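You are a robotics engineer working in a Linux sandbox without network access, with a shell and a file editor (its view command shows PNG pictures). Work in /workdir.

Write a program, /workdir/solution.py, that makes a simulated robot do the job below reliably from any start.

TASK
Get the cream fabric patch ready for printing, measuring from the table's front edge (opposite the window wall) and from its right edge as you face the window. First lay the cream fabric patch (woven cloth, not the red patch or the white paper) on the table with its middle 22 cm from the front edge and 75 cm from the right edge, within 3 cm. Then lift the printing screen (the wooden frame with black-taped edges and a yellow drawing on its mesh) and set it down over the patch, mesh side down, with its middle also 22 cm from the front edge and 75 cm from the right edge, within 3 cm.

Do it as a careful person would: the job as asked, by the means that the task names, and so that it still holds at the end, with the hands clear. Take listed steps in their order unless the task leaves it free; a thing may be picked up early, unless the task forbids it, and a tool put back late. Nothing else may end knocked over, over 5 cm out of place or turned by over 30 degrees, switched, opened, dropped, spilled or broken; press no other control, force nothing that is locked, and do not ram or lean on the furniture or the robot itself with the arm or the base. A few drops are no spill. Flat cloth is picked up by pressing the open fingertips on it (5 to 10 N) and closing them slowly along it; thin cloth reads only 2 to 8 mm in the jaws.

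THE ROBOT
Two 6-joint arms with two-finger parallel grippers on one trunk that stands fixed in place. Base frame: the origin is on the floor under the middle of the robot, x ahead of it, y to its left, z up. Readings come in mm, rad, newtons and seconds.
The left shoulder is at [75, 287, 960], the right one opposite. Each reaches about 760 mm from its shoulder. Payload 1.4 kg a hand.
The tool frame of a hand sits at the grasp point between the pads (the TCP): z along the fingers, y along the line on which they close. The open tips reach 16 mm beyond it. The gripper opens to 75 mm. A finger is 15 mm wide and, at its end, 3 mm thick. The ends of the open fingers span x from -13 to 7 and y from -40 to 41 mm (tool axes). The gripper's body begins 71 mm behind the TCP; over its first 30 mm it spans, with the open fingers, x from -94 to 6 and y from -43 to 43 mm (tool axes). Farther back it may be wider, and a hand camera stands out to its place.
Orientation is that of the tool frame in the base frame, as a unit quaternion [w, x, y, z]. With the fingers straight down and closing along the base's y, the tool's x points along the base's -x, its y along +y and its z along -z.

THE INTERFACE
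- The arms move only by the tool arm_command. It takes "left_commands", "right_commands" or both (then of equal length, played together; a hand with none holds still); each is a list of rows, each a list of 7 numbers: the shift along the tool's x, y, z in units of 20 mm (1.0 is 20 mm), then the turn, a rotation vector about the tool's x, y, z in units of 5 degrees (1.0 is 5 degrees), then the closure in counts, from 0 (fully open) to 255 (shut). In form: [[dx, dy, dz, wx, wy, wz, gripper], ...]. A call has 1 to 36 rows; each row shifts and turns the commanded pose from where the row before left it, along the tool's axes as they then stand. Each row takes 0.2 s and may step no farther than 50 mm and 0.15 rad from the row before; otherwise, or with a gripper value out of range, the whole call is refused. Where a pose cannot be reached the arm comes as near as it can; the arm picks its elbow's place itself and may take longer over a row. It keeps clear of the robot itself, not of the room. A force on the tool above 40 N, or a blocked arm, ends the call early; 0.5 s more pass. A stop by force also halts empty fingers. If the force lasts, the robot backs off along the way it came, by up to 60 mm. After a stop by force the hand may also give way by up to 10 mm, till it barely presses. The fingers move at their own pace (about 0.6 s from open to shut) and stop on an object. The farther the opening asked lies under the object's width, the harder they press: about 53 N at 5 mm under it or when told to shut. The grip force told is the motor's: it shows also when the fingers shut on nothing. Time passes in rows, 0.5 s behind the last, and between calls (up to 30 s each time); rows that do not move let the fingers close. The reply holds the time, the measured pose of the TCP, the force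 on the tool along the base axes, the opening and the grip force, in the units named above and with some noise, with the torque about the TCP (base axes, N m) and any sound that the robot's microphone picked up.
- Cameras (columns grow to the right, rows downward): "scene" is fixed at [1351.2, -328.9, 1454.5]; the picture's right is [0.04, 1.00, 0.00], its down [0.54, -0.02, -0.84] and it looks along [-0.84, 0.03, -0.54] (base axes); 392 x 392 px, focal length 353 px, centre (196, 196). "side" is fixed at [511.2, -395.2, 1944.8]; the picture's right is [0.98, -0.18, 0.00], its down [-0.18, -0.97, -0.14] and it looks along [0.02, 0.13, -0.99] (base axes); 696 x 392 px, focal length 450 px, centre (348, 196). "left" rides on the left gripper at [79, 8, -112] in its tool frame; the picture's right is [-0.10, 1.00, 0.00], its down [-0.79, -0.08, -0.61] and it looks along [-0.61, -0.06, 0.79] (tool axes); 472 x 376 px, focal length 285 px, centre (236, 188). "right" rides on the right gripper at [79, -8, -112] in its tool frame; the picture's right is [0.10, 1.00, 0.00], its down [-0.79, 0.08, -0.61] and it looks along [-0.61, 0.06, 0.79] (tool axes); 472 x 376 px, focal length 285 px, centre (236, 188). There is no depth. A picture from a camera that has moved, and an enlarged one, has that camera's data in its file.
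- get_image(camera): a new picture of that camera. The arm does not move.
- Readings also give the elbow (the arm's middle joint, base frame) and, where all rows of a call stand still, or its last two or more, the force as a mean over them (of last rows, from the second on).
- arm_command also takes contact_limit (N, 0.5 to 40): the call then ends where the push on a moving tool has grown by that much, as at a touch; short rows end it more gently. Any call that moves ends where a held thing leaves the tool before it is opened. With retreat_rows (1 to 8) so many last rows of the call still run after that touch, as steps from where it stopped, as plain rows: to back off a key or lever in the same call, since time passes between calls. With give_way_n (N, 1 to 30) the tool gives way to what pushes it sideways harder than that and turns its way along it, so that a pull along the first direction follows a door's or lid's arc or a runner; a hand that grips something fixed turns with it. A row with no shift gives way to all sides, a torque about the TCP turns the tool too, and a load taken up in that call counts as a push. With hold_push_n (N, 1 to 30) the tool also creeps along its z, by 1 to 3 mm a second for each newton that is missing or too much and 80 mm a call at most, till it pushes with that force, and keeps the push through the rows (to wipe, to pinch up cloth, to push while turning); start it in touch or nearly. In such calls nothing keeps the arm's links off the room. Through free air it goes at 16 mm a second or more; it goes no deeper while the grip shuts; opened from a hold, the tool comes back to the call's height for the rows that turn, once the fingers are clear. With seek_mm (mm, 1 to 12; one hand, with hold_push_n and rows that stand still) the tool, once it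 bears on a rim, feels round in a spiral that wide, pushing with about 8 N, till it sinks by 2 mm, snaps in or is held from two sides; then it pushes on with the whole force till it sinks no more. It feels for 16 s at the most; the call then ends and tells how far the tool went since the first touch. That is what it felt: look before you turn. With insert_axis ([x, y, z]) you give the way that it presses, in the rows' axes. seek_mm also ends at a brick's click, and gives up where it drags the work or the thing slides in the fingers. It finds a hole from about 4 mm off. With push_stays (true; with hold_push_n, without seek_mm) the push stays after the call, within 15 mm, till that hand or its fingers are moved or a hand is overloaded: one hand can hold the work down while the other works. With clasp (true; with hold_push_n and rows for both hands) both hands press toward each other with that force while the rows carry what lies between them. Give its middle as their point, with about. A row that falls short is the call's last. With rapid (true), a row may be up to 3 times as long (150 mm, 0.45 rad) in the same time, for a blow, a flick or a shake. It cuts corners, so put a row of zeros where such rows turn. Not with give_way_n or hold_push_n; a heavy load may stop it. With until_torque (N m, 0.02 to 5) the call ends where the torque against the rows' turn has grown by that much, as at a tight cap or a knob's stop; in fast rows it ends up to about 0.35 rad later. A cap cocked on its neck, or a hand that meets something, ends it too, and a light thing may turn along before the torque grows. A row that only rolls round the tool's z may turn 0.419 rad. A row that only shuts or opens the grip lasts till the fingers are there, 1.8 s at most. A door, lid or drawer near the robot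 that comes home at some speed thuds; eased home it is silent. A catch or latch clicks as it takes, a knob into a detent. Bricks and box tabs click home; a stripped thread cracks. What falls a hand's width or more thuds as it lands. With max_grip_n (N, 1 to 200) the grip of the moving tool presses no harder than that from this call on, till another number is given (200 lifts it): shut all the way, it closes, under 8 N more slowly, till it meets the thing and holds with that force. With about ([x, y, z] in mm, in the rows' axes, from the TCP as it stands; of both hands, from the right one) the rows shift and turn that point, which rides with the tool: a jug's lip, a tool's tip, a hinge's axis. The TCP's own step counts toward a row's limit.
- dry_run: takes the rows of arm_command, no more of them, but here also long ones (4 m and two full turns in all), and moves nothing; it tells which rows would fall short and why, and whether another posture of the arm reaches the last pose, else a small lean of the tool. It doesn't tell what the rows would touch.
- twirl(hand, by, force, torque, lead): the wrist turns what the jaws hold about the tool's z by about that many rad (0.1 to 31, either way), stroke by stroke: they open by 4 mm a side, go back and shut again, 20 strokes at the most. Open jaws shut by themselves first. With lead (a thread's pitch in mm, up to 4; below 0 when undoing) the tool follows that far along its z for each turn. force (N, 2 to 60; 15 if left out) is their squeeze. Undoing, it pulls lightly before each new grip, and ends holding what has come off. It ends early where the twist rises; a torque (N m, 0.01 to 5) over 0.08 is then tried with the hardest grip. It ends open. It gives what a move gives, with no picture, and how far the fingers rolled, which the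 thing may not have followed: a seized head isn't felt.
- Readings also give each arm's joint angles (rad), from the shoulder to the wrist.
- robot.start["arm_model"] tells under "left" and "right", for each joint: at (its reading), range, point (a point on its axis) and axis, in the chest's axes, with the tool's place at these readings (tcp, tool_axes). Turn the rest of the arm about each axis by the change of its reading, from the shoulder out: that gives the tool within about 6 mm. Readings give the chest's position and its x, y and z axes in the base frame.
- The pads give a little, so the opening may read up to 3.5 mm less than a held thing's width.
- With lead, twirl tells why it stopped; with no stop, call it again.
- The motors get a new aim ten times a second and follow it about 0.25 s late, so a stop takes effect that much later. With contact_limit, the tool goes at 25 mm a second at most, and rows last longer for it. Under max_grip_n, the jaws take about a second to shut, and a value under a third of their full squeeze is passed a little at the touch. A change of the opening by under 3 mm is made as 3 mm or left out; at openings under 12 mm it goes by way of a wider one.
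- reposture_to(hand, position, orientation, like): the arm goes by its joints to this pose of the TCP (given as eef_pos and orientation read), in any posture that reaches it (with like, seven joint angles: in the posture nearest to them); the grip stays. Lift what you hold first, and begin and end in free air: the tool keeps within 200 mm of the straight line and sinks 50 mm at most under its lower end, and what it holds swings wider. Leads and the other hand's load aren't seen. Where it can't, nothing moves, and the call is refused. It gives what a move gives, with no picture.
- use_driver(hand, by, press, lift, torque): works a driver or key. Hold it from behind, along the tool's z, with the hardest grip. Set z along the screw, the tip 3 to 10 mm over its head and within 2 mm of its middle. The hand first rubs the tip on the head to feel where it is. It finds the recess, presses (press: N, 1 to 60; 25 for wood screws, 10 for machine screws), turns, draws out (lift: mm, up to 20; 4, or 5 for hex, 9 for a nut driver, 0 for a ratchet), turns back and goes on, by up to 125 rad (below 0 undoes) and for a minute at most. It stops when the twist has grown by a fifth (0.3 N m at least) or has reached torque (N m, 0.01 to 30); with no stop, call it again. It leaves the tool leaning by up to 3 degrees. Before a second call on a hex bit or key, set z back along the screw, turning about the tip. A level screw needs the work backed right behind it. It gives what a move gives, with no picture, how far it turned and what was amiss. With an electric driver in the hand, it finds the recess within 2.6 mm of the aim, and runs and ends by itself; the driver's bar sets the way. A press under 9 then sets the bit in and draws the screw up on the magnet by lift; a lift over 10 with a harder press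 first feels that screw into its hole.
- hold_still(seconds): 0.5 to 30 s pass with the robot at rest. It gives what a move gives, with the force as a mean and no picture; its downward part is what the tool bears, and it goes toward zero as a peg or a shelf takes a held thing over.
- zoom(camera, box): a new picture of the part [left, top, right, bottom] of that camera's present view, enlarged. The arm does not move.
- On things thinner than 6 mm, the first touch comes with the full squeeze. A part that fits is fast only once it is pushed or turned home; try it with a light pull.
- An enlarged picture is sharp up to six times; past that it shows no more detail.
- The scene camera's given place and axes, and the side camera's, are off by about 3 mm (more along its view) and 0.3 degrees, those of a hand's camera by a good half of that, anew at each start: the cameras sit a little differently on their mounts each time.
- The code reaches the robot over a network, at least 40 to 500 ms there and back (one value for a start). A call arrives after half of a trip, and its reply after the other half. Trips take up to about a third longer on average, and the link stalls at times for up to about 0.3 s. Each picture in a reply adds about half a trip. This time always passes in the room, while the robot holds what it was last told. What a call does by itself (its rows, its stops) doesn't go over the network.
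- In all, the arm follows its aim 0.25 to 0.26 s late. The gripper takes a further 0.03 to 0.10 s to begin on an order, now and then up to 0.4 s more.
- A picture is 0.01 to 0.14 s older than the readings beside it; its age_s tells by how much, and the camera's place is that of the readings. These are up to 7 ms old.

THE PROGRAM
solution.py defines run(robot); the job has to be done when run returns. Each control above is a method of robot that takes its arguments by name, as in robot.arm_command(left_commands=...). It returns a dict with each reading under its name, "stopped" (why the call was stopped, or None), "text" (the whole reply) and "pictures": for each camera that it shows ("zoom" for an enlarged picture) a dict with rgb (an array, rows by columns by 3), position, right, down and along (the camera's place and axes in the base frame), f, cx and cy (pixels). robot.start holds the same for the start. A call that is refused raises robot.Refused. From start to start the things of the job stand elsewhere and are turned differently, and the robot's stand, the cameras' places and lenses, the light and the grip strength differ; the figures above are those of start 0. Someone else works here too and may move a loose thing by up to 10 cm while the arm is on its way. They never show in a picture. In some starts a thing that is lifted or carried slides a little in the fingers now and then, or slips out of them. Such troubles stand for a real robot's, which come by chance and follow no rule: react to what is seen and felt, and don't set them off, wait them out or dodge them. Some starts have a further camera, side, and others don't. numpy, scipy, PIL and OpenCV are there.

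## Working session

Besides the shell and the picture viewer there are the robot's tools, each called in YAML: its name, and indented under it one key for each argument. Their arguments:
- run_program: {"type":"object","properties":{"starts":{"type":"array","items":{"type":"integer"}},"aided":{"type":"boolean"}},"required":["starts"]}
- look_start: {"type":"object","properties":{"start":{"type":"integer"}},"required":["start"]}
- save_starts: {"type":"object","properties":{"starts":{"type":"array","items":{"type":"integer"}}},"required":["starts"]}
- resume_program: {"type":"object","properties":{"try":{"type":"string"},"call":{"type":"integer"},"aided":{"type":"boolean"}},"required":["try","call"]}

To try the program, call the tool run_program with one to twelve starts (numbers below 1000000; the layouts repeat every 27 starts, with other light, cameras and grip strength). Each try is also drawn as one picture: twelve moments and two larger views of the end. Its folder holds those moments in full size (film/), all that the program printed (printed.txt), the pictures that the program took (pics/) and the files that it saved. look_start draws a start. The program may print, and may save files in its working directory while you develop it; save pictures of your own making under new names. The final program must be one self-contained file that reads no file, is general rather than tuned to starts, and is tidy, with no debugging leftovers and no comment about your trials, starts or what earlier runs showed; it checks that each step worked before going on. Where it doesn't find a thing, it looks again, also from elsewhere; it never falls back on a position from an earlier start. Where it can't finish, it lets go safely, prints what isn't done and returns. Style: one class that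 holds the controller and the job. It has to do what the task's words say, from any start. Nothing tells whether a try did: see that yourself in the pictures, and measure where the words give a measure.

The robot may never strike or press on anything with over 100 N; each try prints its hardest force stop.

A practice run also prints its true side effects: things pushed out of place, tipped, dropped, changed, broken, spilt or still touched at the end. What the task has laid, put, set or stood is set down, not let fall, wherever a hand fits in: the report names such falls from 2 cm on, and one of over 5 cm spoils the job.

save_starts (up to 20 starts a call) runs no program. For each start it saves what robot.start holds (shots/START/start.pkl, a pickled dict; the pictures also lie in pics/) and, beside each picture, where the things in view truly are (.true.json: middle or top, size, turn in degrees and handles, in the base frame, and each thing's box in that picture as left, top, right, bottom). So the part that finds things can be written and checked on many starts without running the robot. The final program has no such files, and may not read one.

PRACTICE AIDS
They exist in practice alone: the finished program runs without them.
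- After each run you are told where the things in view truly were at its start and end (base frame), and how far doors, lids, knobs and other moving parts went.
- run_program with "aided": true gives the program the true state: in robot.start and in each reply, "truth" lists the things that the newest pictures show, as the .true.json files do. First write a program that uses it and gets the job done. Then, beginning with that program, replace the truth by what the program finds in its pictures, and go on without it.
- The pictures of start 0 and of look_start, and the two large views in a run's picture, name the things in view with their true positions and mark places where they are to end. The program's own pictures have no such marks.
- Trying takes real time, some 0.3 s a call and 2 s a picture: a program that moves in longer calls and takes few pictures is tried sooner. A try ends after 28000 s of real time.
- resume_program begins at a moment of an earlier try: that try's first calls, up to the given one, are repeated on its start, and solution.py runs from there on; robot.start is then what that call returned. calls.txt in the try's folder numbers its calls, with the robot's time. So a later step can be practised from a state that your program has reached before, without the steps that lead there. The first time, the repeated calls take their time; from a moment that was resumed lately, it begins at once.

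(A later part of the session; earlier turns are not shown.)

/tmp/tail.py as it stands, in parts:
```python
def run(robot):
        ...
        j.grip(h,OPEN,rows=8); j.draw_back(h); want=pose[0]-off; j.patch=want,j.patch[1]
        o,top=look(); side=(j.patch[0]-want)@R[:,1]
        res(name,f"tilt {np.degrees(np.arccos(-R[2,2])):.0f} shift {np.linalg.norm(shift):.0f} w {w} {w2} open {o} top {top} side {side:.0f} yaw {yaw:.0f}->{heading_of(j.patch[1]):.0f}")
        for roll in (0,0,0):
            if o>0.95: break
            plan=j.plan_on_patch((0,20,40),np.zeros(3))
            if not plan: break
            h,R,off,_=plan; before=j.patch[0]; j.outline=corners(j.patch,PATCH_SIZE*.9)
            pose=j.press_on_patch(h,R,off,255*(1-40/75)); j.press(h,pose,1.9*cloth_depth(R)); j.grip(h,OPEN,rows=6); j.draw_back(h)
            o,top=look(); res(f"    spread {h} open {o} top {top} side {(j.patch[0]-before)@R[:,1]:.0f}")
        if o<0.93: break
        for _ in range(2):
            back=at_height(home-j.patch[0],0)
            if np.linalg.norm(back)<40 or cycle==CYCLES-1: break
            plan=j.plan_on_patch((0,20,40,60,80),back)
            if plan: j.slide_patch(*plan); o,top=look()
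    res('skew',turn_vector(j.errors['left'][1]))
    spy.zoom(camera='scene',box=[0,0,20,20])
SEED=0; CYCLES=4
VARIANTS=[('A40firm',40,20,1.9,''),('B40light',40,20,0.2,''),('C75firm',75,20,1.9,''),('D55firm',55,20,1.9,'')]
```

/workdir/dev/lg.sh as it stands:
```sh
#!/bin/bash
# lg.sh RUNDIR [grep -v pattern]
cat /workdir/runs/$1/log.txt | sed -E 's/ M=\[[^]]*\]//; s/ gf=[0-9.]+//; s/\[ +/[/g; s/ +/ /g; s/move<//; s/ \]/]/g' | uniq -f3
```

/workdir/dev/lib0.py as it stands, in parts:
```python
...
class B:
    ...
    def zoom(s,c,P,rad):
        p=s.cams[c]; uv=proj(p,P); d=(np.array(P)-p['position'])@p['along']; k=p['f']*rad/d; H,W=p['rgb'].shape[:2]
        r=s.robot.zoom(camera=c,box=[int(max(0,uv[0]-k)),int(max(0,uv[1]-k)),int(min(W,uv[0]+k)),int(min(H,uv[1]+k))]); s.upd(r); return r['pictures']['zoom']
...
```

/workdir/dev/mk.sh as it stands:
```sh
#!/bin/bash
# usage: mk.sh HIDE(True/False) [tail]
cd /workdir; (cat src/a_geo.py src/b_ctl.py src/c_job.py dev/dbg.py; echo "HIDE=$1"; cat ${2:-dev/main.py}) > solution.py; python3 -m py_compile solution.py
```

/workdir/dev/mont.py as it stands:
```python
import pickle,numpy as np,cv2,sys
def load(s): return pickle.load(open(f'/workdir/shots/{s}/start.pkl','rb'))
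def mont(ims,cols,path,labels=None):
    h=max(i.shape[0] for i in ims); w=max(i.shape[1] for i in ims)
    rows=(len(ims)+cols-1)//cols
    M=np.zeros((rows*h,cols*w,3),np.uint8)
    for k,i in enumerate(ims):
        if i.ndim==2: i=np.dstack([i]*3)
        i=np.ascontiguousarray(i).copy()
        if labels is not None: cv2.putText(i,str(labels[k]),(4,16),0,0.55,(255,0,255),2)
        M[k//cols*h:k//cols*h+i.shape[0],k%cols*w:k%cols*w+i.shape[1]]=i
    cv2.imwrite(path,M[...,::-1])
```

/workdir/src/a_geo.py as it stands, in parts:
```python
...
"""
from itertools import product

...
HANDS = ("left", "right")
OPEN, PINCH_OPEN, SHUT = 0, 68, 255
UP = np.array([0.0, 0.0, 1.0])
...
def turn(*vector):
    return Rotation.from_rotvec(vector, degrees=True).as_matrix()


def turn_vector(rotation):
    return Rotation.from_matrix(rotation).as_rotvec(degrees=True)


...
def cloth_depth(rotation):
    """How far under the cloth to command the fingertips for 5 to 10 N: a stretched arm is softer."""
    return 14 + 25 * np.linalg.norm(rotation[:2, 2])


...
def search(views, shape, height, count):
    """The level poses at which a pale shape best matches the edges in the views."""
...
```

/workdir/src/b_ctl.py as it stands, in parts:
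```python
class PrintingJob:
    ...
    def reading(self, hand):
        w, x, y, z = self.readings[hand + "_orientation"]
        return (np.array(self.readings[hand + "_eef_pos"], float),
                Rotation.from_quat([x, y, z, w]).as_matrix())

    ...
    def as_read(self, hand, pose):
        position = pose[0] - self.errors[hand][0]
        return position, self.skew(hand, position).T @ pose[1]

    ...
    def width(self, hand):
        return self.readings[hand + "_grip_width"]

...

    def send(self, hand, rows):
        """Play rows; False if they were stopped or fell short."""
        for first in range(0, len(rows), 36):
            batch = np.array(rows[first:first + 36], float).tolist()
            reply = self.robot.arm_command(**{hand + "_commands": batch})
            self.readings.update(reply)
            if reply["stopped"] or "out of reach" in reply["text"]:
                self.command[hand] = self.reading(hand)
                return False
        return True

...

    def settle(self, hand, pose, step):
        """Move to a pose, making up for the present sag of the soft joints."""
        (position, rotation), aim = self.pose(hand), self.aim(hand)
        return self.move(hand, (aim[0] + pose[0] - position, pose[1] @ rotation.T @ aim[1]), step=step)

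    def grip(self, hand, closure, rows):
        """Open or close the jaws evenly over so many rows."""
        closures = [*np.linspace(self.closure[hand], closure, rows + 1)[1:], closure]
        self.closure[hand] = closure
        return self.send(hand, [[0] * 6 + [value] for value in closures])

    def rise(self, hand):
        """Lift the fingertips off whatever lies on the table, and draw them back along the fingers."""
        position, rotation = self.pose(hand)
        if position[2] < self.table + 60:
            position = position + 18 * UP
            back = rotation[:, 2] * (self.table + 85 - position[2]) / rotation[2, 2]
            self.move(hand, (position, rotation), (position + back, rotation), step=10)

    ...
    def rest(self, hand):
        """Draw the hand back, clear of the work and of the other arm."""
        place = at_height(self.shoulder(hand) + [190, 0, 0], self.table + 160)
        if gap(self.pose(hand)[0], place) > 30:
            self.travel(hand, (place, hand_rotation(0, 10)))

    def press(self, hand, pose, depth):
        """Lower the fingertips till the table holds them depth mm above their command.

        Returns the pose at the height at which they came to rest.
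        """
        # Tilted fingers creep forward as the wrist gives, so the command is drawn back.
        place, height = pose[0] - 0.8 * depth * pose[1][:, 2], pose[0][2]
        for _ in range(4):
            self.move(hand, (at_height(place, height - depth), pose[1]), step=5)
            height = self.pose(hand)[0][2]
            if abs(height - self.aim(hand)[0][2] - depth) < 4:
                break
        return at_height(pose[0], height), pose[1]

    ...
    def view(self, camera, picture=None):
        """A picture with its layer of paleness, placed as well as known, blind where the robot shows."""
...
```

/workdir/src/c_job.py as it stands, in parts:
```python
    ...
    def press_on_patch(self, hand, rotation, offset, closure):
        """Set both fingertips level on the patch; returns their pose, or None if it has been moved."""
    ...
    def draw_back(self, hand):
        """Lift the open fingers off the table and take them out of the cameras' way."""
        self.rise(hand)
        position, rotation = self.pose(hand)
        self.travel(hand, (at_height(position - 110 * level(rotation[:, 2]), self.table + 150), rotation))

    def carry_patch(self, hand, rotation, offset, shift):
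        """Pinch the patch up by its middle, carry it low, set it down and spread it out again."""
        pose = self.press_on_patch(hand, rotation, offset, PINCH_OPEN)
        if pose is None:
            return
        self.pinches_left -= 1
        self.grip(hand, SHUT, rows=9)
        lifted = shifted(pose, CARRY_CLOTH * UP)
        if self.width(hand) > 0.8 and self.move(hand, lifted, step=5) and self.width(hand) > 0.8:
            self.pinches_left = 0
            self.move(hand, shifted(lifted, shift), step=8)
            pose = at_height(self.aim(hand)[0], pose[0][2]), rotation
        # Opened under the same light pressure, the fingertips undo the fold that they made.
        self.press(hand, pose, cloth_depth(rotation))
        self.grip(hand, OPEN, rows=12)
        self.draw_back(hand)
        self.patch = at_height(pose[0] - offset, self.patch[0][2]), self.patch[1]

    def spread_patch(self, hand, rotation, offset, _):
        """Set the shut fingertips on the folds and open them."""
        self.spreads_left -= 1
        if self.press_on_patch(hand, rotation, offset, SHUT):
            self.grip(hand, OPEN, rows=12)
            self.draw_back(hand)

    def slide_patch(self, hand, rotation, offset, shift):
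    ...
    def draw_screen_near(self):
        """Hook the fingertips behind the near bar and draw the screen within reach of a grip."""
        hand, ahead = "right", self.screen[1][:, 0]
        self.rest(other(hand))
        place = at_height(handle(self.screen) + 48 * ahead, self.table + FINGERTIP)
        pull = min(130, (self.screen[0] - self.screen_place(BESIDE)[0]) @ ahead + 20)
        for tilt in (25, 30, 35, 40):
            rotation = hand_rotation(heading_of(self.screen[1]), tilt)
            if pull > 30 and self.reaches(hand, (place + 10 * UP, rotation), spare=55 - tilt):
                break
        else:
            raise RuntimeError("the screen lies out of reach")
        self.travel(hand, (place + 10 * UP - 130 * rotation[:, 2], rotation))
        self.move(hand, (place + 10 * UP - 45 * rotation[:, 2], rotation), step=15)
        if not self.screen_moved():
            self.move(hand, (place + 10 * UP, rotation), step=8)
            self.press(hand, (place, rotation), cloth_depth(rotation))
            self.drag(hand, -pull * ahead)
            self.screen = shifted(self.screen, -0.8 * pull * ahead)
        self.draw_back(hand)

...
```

```bash
cd /workdir; for s in 22 24 7; do dev/lg.sh 016_start$s | grep -E "press l|press r|grip<" | head -9 | cut -c1-150; echo; done; grep -c -E "blocked|out of reach|REPOST" runs/016_*/log.txt; grep -h -E "blocked|out of reach|REPOST" runs/016_*/log.txt | cut -c1-250 | head; dev/lg.sh 016_start7 | grep calib
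```

```text
 #8[13.2] press l p=[490.5 179.1 861.4] dp=[13.4 -6.5 21.7] dR=[-1.9 -3.7 -0.4] F=[0. -0.6 7.3] w=55.1 
 #9[14.5] press l p=[494.7 177.8 860.7] dp=[17.6 -7.8 27.6] dR=[-2.3 -4.9 -0.3] F=[-5. 0.1 8.] w=55.1 
 #10[22.8] grip<<module> l p=[496.4 176.1 860.3] dp=[19.3 -9.5 27.2] dR=[-2.8 -5.4 -0.5] F=[-1.3 0.2 6.6] w=1.8 
 #13[35.7] press l p=[570.3 -11.7 861.1] dp=[34.2 -20.4 54.2] dR=[-5.9 -9.1 -0.3] F=[3.5 -1.7 9.2] w=1.8 
 #14[38.4] grip<<module> l p=[570. -13.4 860.5] dp=[33.9 -22.1 53.6] dR=[-6.2 -9.4 0.2] F=[-1.4 0. 7.8] w=74.6 
 #21[53.0] press l p=[576.3 27.3 860.8] dp=[12.5 -6.2 21.2] dR=[-1.5 -3.8 0.1] F=[4.8 -3.4 4.2] w=74.6 
 #22[54.3] press l p=[578.2 27. 860.1] dp=[14.4 -6.5 27.6] dR=[-1.6 -4.3 0.] F=[1. -1.2 6.2] w=74.6 
 #33[78.8] press l p=[504.1 176. 860.5] dp=[14. -7.6 20.8] dR=[-1.3 -3.7 -0.1] F=[1.7 0.3 5.9] w=39.8 
 #34[80.1] press l p=[508.8 174.3 859.8] dp=[18.7 -9.3 27.6] dR=[-2. -5. -0.2] F=[-0.2 0. 6.3] w=39.8 

 #8[12.0] press r p=[454.4 128.6 869.1] dp=[10.6 15.3 27.6] dR=[3.9 -3.2 0.5] F=[5.9 6.3 7.8] w=75.2 
 #9[16.5] grip<<module> r p=[455.3 127.8 868.9] dp=[11.5 14.5 27.4] dR=[4. -3.4 0.2] F=[-3.9 -3.7 3.3] w=2.4 
 #12[28.6] press r p=[537.9 -57.3 865.8] dp=[31.6 19.4 47.] dR=[5.1 -8.6 0.5] F=[2.2 1.6 10.7] w=2.4 
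 #13[32.9] grip<<module> r p=[546.6 -61.5 868.1] dp=[40.3 15.2 49.4] dR=[5.3 -10.4 -0.3] F=[2.6 -0.5 8.2] w=74.4 
 #19[45.5] press r p=[545.9 -45.7 867.7] dp=[15.2 6.1 24.3] dR=[2.3 -4.1 0.1] F=[7.4 3.9 7.3] w=39.6 
 #20[47.2] press r p=[552.6 -41.8 866.] dp=[28.5 13.5 45.] dR=[4.1 -7.7 0.1] F=[3.9 1.4 10.7] w=39.6 
 #21[49.3] grip<<module> r p=[553.4 -41.6 866.] dp=[29.3 13.7 45.] dR=[4.2 -8. 0.1] F=[-3.6 -1.1 6.9] w=74.8 
 #28[61.9] press r p=[557.9 -36.8 862.6] dp=[11.1 7. 21.1] dR=[2.5 -2.8 0.5] F=[7. 3.5 6.7] w=74.8 
 #29[63.0] press r p=[559.3 -35.5 862.1] dp=[12.5 8.3 26.] dR=[3.2 -3.5 0.4] F=[2.4 0.5 6.3] w=75.2 

 #8[12.8] press l p=[543.8 226.8 863.6] dp=[18.9 -4.3 23.9] dR=[-1.1 -4.9 -0.1] F=[1.8 -1.4 5.6] w=40.0 
 #9[13.8] press l p=[545.9 226.2 863.1] dp=[21. -4.9 27.8] dR=[-1.2 -5.6 -0.1] F=[1.8 -1.2 6.3] w=40.0 
 #10[21.2] grip<<module> l p=[547.4 225. 862.4] dp=[22.5 -6.1 27.1] dR=[-1.7 -6.1 -0.2] F=[-2.6 -0.2 4.2] w=0.0 
 #11[25.8] grip<<module> l p=[550.5 228.3 863.5] dp=[25.6 -2.8 28.2] dR=[-1.1 -6.8 0.2] F=[-2.6 1.1 4.] w=74.8 
 #18[38.9] press l p=[551.5 212.5 863.1] dp=[19.6 -3.7 23.4] dR=[-1.2 -5. -0.2] F=[3.1 -0.4 5.9] w=39.7 
 #19[39.9] press l p=[552.8 212.4 863.] dp=[20.9 -3.8 28.2] dR=[-1.2 -5.3 -0.] F=[0.3 -0.4 5.9] w=39.7 
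 #20[42.6] grip<<module> l p=[553.5 211.2 862.5] dp=[21.6 -5. 27.7] dR=[-1.6 -5.6 -0.2] F=[0.7 -0.4 5.2] w=0.0 
 #21[47.2] grip<<module> l p=[557.3 213.9 863.] dp=[25.4 -2.3 28.2] dR=[-1.3 -6.5 0.1] F=[2.1 -0.4 5.9] w=74.5 
 #28[60.4] press l p=[560.1 197.1 862.9] dp=[19.4 -3.7 23.2] dR=[-1.4 -4.9 -0.3] F=[3.7 -0.7 6.6] w=54.5 

runs/016_start13/log.txt:4
runs/016_start2/log.txt:4
runs/016_start22/log.txt:0
runs/016_start24/log.txt:0
runs/016_start4/log.txt:0
runs/016_start7/log.txt:0
  #10[19.8] grip<<module> l p=[498.1 125.7 872.9] dp=[ 19.9 -11.6  33.2] dR=[-3.4 -6.1 -0.9] F=[-0.3 -0.4  0.6] M=[-0.06, -0.05, 0.02] w=10.1 gf=0.1  ["left hand out of reach, approached as far as the arm can: row 1 (row 1: the arm can't take that po
  #14 REPOSTURE left [ 358.9  215.  1013.4] None
  #48[103.0] grip<<module> l p=[518.2 104.8 881.3] dp=[ 21.8 -11.7  31.4] dR=[-3.6 -6.1 -1. ] F=[ 4.3 -1.6  1.7] M=[0.05, 0.09, 0.02] w=3.8 gf=0.1  ["left hand out of reach, approached as far as the arm can: row 1 (row 1: the arm can't take that pose
  #52 REPOSTURE left [ 383.5  191.6 1005.5] None
  #10[13.9] grip<<module> l p=[459.8 216.4 871.3] dp=[14.2 -7.7 25.9] dR=[-2.  -4.  -0.4] F=[-0.7 -0.3  0.5] M=[-0.02, -0.04, -0.04] w=10.0 gf=0.1  ["left hand out of reach, approached as far as the arm can: row 1 (row 1: the arm can't take that pose
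  #14 REPOSTURE left [ 331.6  281.5 1003.6] None
  #71[147.2] grip<<module> l p=[470.1 205.5 875.4] dp=[19.5 -6.5 24.9] dR=[-2.3 -5.  -0.3] F=[ 0.8 -0.2  1.1] M=[-0.01, 0.03, 0.01] w=9.6 gf=0.1  ["left hand out of reach, approached as far as the arm can: row 1 (row 1: the arm can't take that pose f
  #75 REPOSTURE left [340.5 267.4 999.5] None
calibrate: left True skew [-0.7 -6.3 -1.4] d [1. -1.1 0.4]
calibrate: left True skew [0.4 -6.7 -1.2] d [-1.1 1.2 10.2]
calibrate: left True skew [0.3 -6.9 -1.2] d [-1.3 1.8 9.6]
calibrate: left True skew [0.1 -6.9 -1.2] d [-1.1 0.5 9.2]
calibrate: left True skew [-0.8 -6.6 -1.5] d [-1.6 1.8 8.8]
calibrate: left True skew [-0. -7.1 -1.5] d [-2.8 2.4 9.8]
```

```bash
cd /workdir; grep -h -A4 -B3 -m1 -E "out of reach" runs/016_start2/log.txt | sed -E 's/ M=\[[^]]*\]//; s/ +/ /g' | cut -c1-400; grep -h -A3 -B3 -m1 -E "out of reach" runs/013_start6/log.txt | sed -E 's/ M=\[[^]]*\]//; s/ +/ /g' | cut -c1-300
```

```text
 #7[7.2] move<press_on_patch l p=[446.3 222.2 894.5] dp=[-4.7 1.2 1.5] dR=[ 0. 0.4 -0.1] F=[-5.6 1.2 -0.5] w=40.0 gf=0.0 
 #8[9.8] move<press l p=[456.8 220.6 869.1] dp=[11.2 -3.5 23.7] dR=[-1.2 -2.8 -0. ] F=[ 1.9 -0.1 10.9] w=40.0 gf=0.1 
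 #9[12.7] grip<<module> l p=[458. 218. 868.7] dp=[12.4 -6.1 23.3] dR=[-1.7 -3.6 -0.2] F=[-2. 0.4 7.5] w=0.0 gf=38.6 
 #10[13.9] grip<<module> l p=[459.8 216.4 871.3] dp=[14.2 -7.7 25.9] dR=[-2. -4. -0.4] F=[-0.7 -0.3 0.5] w=10.0 gf=0.1 ["left hand out of reach, approached as far as the arm can: row 1 (row 1: the arm can't take that pose from this posture; short by 0.0 mm and 0.07 rad)"]
 #11[16.1] move<rise l p=[425.1 233.7 901.5] dp=[-16.6 7. -33.5] dR=[0.6 1.3 0.6] F=[-0.6 -0.3 -2.1] w=75.0 gf=0.1 
 #12[17.7] move<rise l p=[404.5 244.2 904.8] dp=[-14.9 7.3 -30.2] dR=[0.5 1. 0.4] F=[ 1.4 -1.1 -1.8] w=75.0 gf=0.0 
 #13[19.3] move<travel l p=[318.6 292.6 977. ] dp=[-10.5 5.2 -23. ] dR=[0.3 0.1 0.6] F=[ 3.2 -1.9 1. ] w=75.0 gf=0.0 
 #14 REPOSTURE left [ 331.6 281.5 1003.6] None
 #40 zoom side patch [598.0, 17.0, 863.0] open 0.66 top 893.0 yaw 38 screen [682.0, -440.0, 859.0] yaw 0.0 tilt 0 z [850.0, 868.0]
 #41[79.0] move<press l p=[598. 2.9 876.1] dp=[13. -9.7 29.2] dR=[-2.6 -4.4 -0.4] F=[ 4.9 -2.3 5.5] w=2.0 gf=58.6 
 #42 zoom side patch [602.0, 14.0, 857.0] open 0.69 top 878.0 yaw 41 screen [682.0, -440.0, 859.0] yaw 0.0 tilt 0 z [850.0, 868.0]
 #43[80.7] grip<carry l p=[598.7 3. 878. ] dp=[13.7 -9.6 31.1] dR=[-2.7 -4.7 -0.4] F=[-4.5 1.6 -0.9] w=6.1 gf=0.6 ["left hand out of reach, approached as far as the arm can: row 1 (row 1: the arm can't take that pose from this posture; short by 0.0 mm and 0.087 rad)"]
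 #44[82.2] move<rise l p=[581.6 12.2 880.1] dp=[-17.1 9.2 -44.9] dR=[0.5 0.9 0.2] F=[-3. 2.9 -2. ] w=74.8 gf=0.0 
 #45[83.2] move<rise l p=[565.6 20.4 885. ] dp=[-16. 8.2 -40. ] dR=[ 0.5 1. -0. ] F=[0.2 1. 0.2] w=74.8 gf=0.0 
 #46[84.9] move<travel l p=[457.2 82.4 968.5] dp=[-12.8 3.5 -31.5] dR=[-0.1 0.1 0.2] F=[ 5. -3.2 1. ] w=74.8 gf=0.0 
```

```bash
cd /workdir; python3 - <<'E'
a=open('src/a_geo.py').read()
a=a.replace('from itertools import product','import re\nfrom itertools import product')
a=a.replace('''for 5 to 10 N: a stretched arm is softer."""
    return 14 + 25 * np.linalg.norm(rotation[:2, 2])''','''for about 9 N: a stretched arm is softer."""
    return 10 + 55 * np.linalg.norm(rotation[:2, 2])''')
a=a.replace('OPEN, PINCH_OPEN, SHUT = 0, 68, 255','OPEN, HALF_OPEN, SHUT = 0, 120, 255\nFULL_WIDTH = 75')
open('src/a_geo.py','w').write(a)
b=open('src/b_ctl.py').read()
i=b.index('    def send('); k=b.index('    def settle(')
b=b[:i]+'''    def send(self, hand, steps):
        """Play steps, each a pose as read and a closure; False if they were stopped or fell short."""
        for first in range(0, len(steps), 36):
            poses, rows = [self.command[hand]], []
            for (position, rotation), closure in steps[first:first + 36]:
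                start, facing = poses[-1]
                rows.append([*facing.T @ (position - start) / 20, *turn_vector(facing.T @ rotation) / 5, closure])
                poses.append((position, rotation))
            reply = self.robot.arm_command(**{hand + "_commands": np.array(rows, float).tolist()})
            self.readings.update(reply)
            short = re.search(r"out of reach.*?row (\\d+)", reply["text"])
            self.command[hand] = self.reading(hand) if reply["stopped"] else poses[int(short[1]) if short else -1]
            if reply["stopped"] or short:
                return False
        return True

    def move(self, hand, *poses, step=30):
        """Command the hand along straight lines through the poses, step mm a row."""
        path = [self.command[hand]]
        for position, rotation in (self.as_read(hand, pose) for pose in poses):
            start, facing = path[-1]
            swing = turn_vector(facing.T @ rotation)
            count = int(max(np.linalg.norm(position - start), 4 * np.linalg.norm(swing)) / step) + 1
            path += [(start + share * (position - start), facing @ turn(*share * swing))
                     for share in np.linspace(0, 1, count + 1)[1:]]
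        return self.send(hand, [(pose, self.closure[hand]) for pose in path[1:]])

'''+b[k:]
i=b.index('    def grip('); k=b.index('    def rise(')
b=b[:i]+'''    def grip(self, hand, closure, rows):
        """Open or close the jaws evenly over so many rows, going on where a call is cut short."""
        self.closure[hand] = closure
        for _ in range(4):
            present = np.clip(SHUT * (1 - self.width(hand) / FULL_WIDTH), OPEN, SHUT)
            closures = [*np.linspace(present, closure, rows + 1)[1:], closure]
            if self.send(hand, [(self.command[hand], value) for value in closures]):
                return

'''+b[k:]
b=b.replace('pose[0] - 0.8 * depth * pose[1][:, 2]','pose[0] - 1.1 * depth * pose[1][:, 2]')
open('src/b_ctl.py','w').write(b)
c=open('src/c_job.py').read()
c=c.replace('pose = self.press_on_patch(hand, rotation, offset, PINCH_OPEN)','pose = self.press_on_patch(hand, rotation, offset, OPEN)')
c=c.replace('''        # Opened under the same light pressure, the fingertips undo the fold that they made.
        self.press(hand, pose, cloth_depth(rotation))
        self.grip(hand, OPEN, rows=12)
        self.draw_back(hand)
''','''        self.open_on_patch(hand, pose)
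''')
c=c.replace('''    def carry_patch(''','''    def open_on_patch(self, hand, pose):
        """Open the fingertips while they press, so that they pull out the fold between them."""
        self.press(hand, pose, 1.25 * cloth_depth(pose[1]))
        self.grip(hand, OPEN, rows=8)
        self.draw_back(hand)

    def carry_patch(''')
c=c.replace('''        """Set the shut fingertips on the folds and open them."""
        self.spreads_left -= 1
        if self.press_on_patch(hand, rotation, offset, SHUT):
            self.grip(hand, OPEN, rows=12)
            self.draw_back(hand)
''','''        """Set the fingertips astride the middle of the folds and spread them."""
        self.spreads_left -= 1
        pose = self.press_on_patch(hand, rotation, offset, HALF_OPEN)
        if pose:
            self.open_on_patch(hand, pose)
''')
c=c.replace('''            self.press(hand, (place, rotation), cloth_depth(rotation))
''','''            self.press(hand, (place, rotation), 0.6 * cloth_depth(rotation))
''')
open('src/c_job.py','w').write(c)
e=open('dev/e8.py').read()
e=e.replace("j.press(h,pose,1.9*cloth_depth(R)); j.grip(h,OPEN,rows=6); j.draw_back(h)","j.open_on_patch(h,pose)")
e=e.replace("    spy.zoom(camera='scene',box=[0,0,20,20])\n","    j.rest('left'); j.view('right')\n")
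open('dev/e8.py','w').write(e)
E
cat > /tmp/p.py <<'E'
SEED=0; CYCLES=4
VARIANTS=[('L12',75,12,1.25,''),('L20',75,20,1.25,''),('L30',75,30,1.25,''),('O62',62,20,1.25,'')]
E
cat dev/e8.py /tmp/p.py > /tmp/tail.py; dev/mk.sh False /tmp/tail.py
```

```text
(no output)
```

run_program:
  starts: [7,24,4,21,9,12]
  aided: true

```text
start 7: the program ran to its end; ended at 143 s after 59 calls; force stops 0; side effects: none; picture: runs/017_start7/film.png
truly, at the start (base frame, mm): fabric patch middle [551.0, 221.0, 851.0], its own corners [[437.0, 140.0, 851.0], [655.0, 129.0, 851.0], [664.0, 299.0, 851.0], [446.0, 309.0, 851.0]], 100% lying open; work table middle [1065.0, 54.0, 425.0], turned -90.0 degrees; printing screen middle [540.0, -408.0, 859.0], turned -90.0 degrees
truly, at the end (base frame, mm): fabric patch middle [628.0, 107.0, 853.0], its own corners [[556.0, 28.0, 851.0], [731.0, 46.0, 851.0], [705.0, 210.0, 851.0], [505.0, 124.0, 851.0]], 77% lying open; work table middle [1065.0, 54.0, 425.0], turned -90.0 degrees; printing screen middle [540.0, -408.0, 859.0], turned -90.0 degrees

start 24: the program ran to its end; ended at 242 s after 96 calls; force stops 0; side effects: none; picture: runs/017_start24/film.png
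truly, at the start (base frame, mm): fabric patch middle [451.0, 121.0, 851.0], its own corners [[337.0, 40.0, 851.0], [555.0, 29.0, 851.0], [564.0, 199.0, 851.0], [346.0, 209.0, 851.0]], 100% lying open; work table middle [965.0, -46.0, 425.0], turned -90.0 degrees; printing screen middle [537.0, -367.0, 859.0], turned -90.0 degrees
truly, at the end (base frame, mm): fabric patch middle [520.0, -68.0, 852.0], its own corners [[414.0, -154.0, 851.0], [623.0, -154.0, 851.0], [625.0, 14.0, 851.0], [415.0, 15.0, 851.0]], 98% lying open; work table middle [965.0, -46.0, 425.0], turned -90.0 degrees; printing screen middle [537.0, -367.0, 859.0], turned -90.0 degrees; long tape strip middle [639.0, 285.0, 857.0], its own corners [[609.0, 423.0, 860.0], [622.0, 149.0, 883.0], [669.0, 149.0, 874.0], [657.0, 424.0, 864.0]], 100% lying open

start 4: the program ran to its end; ended at 85 s after 42 calls; force stops 0; side effects: none; picture: runs/017_start4/film.png
truly, at the start (base frame, mm): fabric patch middle [501.0, 221.0, 851.0], its own corners [[387.0, 140.0, 851.0], [605.0, 129.0, 851.0], [614.0, 299.0, 851.0], [396.0, 309.0, 851.0]], 100% lying open; work table middle [1015.0, 54.0, 425.0], turned -90.0 degrees; printing screen middle [584.0, -418.0, 859.0], turned -90.0 degrees
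truly, at the end (base frame, mm): fabric patch middle [598.0, 7.0, 853.0], its own corners [[529.0, -111.0, 851.0], [706.0, 15.0, 851.0], [673.0, 107.0, 851.0], [481.0, 52.0, 851.0]], 82% lying open; work table middle [1015.0, 54.0, 425.0], turned -90.0 degrees; printing screen middle [584.0, -418.0, 859.0], turned -90.0 degrees

start 21: the program ran to its end; ended at 325 s after 126 calls; force stops 0; side effects: none; picture: runs/017_start21/film.png
truly, at the start (base frame, mm): fabric patch middle [551.0, 171.0, 851.0], its own corners [[437.0, 90.0, 851.0], [655.0, 79.0, 851.0], [664.0, 249.0, 851.0], [446.0, 259.0, 851.0]], 100% lying open; work table middle [1065.0, 4.0, 425.0], turned -90.0 degrees; printing screen middle [590.0, -468.0, 859.0], turned -90.0 degrees
truly, at the end (base frame, mm): fabric patch middle [604.0, 50.0, 852.0], its own corners [[513.0, -54.0, 851.0], [723.0, -12.0, 851.0], [687.0, 154.0, 851.0], [491.0, 113.0, 851.0]], 98% lying open; work table middle [1065.0, 4.0, 425.0], turned -90.0 degrees; printing screen middle [590.0, -468.0, 859.0], turned -90.0 degrees

start 9: the program ran to its end; ended at 271 s after 112 calls; force stops 0; side effects: none; picture: runs/017_start9/film.png
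truly, at the start (base frame, mm): fabric patch middle [451.0, 171.0, 851.0], its own corners [[337.0, 90.0, 851.0], [555.0, 79.0, 851.0], [564.0, 249.0, 851.0], [346.0, 259.0, 851.0]], 100% lying open; work table middle [965.0, 4.0, 425.0], turned -90.0 degrees; printing screen middle [635.0, -431.0, 859.0], turned -90.0 degrees
truly, at the end (base frame, mm): fabric patch middle [524.0, -29.0, 852.0], its own corners [[389.0, -34.0, 851.0], [558.0, -160.0, 851.0], [658.0, -25.0, 851.0], [487.0, 101.0, 851.0]], 100% lying open; work table middle [965.0, 4.0, 425.0], turned -90.0 degrees; printing screen middle [635.0, -431.0, 859.0], turned -90.0 degrees; long tape strip middle [639.0, 335.0, 857.0], its own corners [[609.0, 473.0, 860.0], [622.0, 199.0, 883.0], [669.0, 199.0, 874.0], [657.0, 474.0, 864.0]], 100% lying open

start 12: the program ran to its end; ended at 261 s after 113 calls; force stops 0; side effects: none; picture: runs/017_start12/film.png
truly, at the start (base frame, mm): fabric patch middle [501.0, 121.0, 851.0], its own corners [[387.0, 40.0, 851.0], [605.0, 29.0, 851.0], [614.0, 199.0, 851.0], [396.0, 209.0, 851.0]], 100% lying open; work table middle [1015.0, -46.0, 425.0], turned -90.0 degrees; printing screen middle [626.0, -524.0, 859.0], turned -90.0 degrees
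truly, at the end (base frame, mm): fabric patch middle [572.0, -54.0, 852.0], its own corners [[438.0, -44.0, 851.0], [573.0, -182.0, 851.0], [705.0, -77.0, 851.0], [555.0, 78.0, 851.0]], 97% lying open; work table middle [1015.0, -46.0, 425.0], turned -90.0 degrees; printing screen middle [626.0, -524.0, 859.0], turned -90.0 degrees; cloth tape roll middle [855.0, -65.0, 874.0], turned -90.0 degrees
```

```bash
cd /workdir; for d in runs/017_*; do echo $d $(grep -c -E "blocked|out of reach|REPOST" $d/log.txt); cat $d/res.txt; done
```

```text
runs/017_start12 0
L30 tilt 35 shift 196 w 2.5 2.5 open 0.88 top 18.0 side 9 yaw -3->8
    spread right open 0.98 top 13.0 side -6
L20 tilt 35 shift 187 w 2.2 2.2 open 0.88 top 20.0 side 4 yaw -4->-6
    spread right open 1.0 top 8.0 side 2
L12 tilt 35 shift 177 w 2.8 2.8 open 0.87 top 31.0 side -7 yaw -33->-27
    spread right open 1.0 top 10.0 side 2
O62 tilt 35 shift 181 w 2.4 2.4 open 0.97 top 19.0 side 5 yaw -46->-46
skew [-0.8 -0.6 -3.2]
runs/017_start21 0
L20 tilt 35 shift 137 w 8.8 8.6 open 0.79 top 27.0 side 4 yaw -3->5
    spread left open 0.9 top 21.0 side -11
    spread left open 0.92 top 19.0 side -10
    spread left open 0.93 top 20.0 side -12
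L30 tilt 35 shift 135 w 2.3 2.3 open 0.96 top 22.0 side 7 yaw -7->0
L12 tilt 35 shift 135 w 1.8 1.8 open 0.98 top 17.0 side 10 yaw 1->8
O62 tilt 35 shift 106 w 2.1 2.1 open 0.95 top 18.0 side 9 yaw -10->6
    spread left open 0.98 top 15.0 side -10
skew [-3.1 -1.1 -0.6]
runs/017_start24 0
L30 tilt 30 shift 196 w 2.4 2.4 open 0.89 top 19.0 side -3 yaw -3->0
    spread right open 1.0 top 8.0 side 4
L20 tilt 35 shift 194 w 2.0 2.0 open 0.96 top 19.0 side -2 yaw -12->-1
L12 tilt 35 shift 186 w 2.4 2.4 open 0.97 top 18.0 side 4 yaw -4->5
O62 tilt 35 shift 175 w 2.4 2.4 open 0.98 top 13.0 side -5 yaw -14->-0
skew [ 1.3  2.1 -0.9]
runs/017_start4 0
L12 tilt 30 shift 196 w 1.8 1.8 open 0.78 top 31.0 side 16 yaw -3->16
    spread left open 0.8 top 26.0 side -10
    spread left open 0.81 top 20.0 side -11
    spread left open 0.82 top 18.0 side -11
skew [-2.2  0.6  1.9]
runs/017_start7 0
L12 tilt 35 shift 137 w 2.0 2.0 open 1.0 top 13.0 side -1 yaw -3->2
L20 tilt 35 shift 109 w 2.0 2.0 open 0.74 top 25.0 side 25 yaw -8->8
    spread left open 0.76 top 25.0 side -8
    spread left open 0.77 top 25.0 side -11
skew [ 0.  -6.1 -1.3]
runs/017_start9 0
L12 tilt 30 shift 196 w 2.2 2.2 open 0.96 top 15.0 side 0 yaw -3->4
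L30 tilt 30 shift 157 w 2.6 2.6 open 0.95 top 15.0 side -7 yaw -34->-27
    spread right open 0.98 top 11.0 side -9
L20 tilt 30 shift 178 w 2.9 2.9 open 0.96 top 13.0 side -1 yaw -31->-32
O62 tilt 25 shift 169 w 2.9 2.6 open 0.95 top 14.0 side -7 yaw -43->-38
    spread left open 1.0 top 8.0 side -5
skew [ 1.4  1.9 -1.5]
```

```bash
cd /workdir; python3 - <<'E'
import sys,glob; sys.path.insert(0,'dev')
from mont import *
fs=sorted(glob.glob('runs/017_start4/pics/*zoom.png'))[-4::3]+sorted(glob.glob('runs/017_start7/pics/*zoom.png'))[-3::2]+sorted(glob.glob('runs/017_start21/pics/*zoom.png'))[1:5:3]+sorted(glob.glob('runs/017_start12/pics/*zoom.png'))[1:3]
ims=[cv2.imread(f)[...,::-1] for f in fs]
ims=[cv2.resize(i[:,150:550],None,fx=.75,fy=.75,interpolation=cv2.INTER_AREA) for i in ims]
mont(ims,4,'dev/v/a.png',[f.split('/')[1][4:]+' '+f.split('/')[-1][:3] for f in fs])
E
cat > /tmp/p.py <<'E'
SEED=0; CYCLES=4
VARIANTS=[('O42',42,20,1.25,''),('O48',48,20,1.25,''),('O55',55,20,1.25,''),('O48l',48,20,1.0,'')]
E
cat dev/e8.py /tmp/p.py > /tmp/tail.py; dev/mk.sh False /tmp/tail.py
```

```text
(no output)
```

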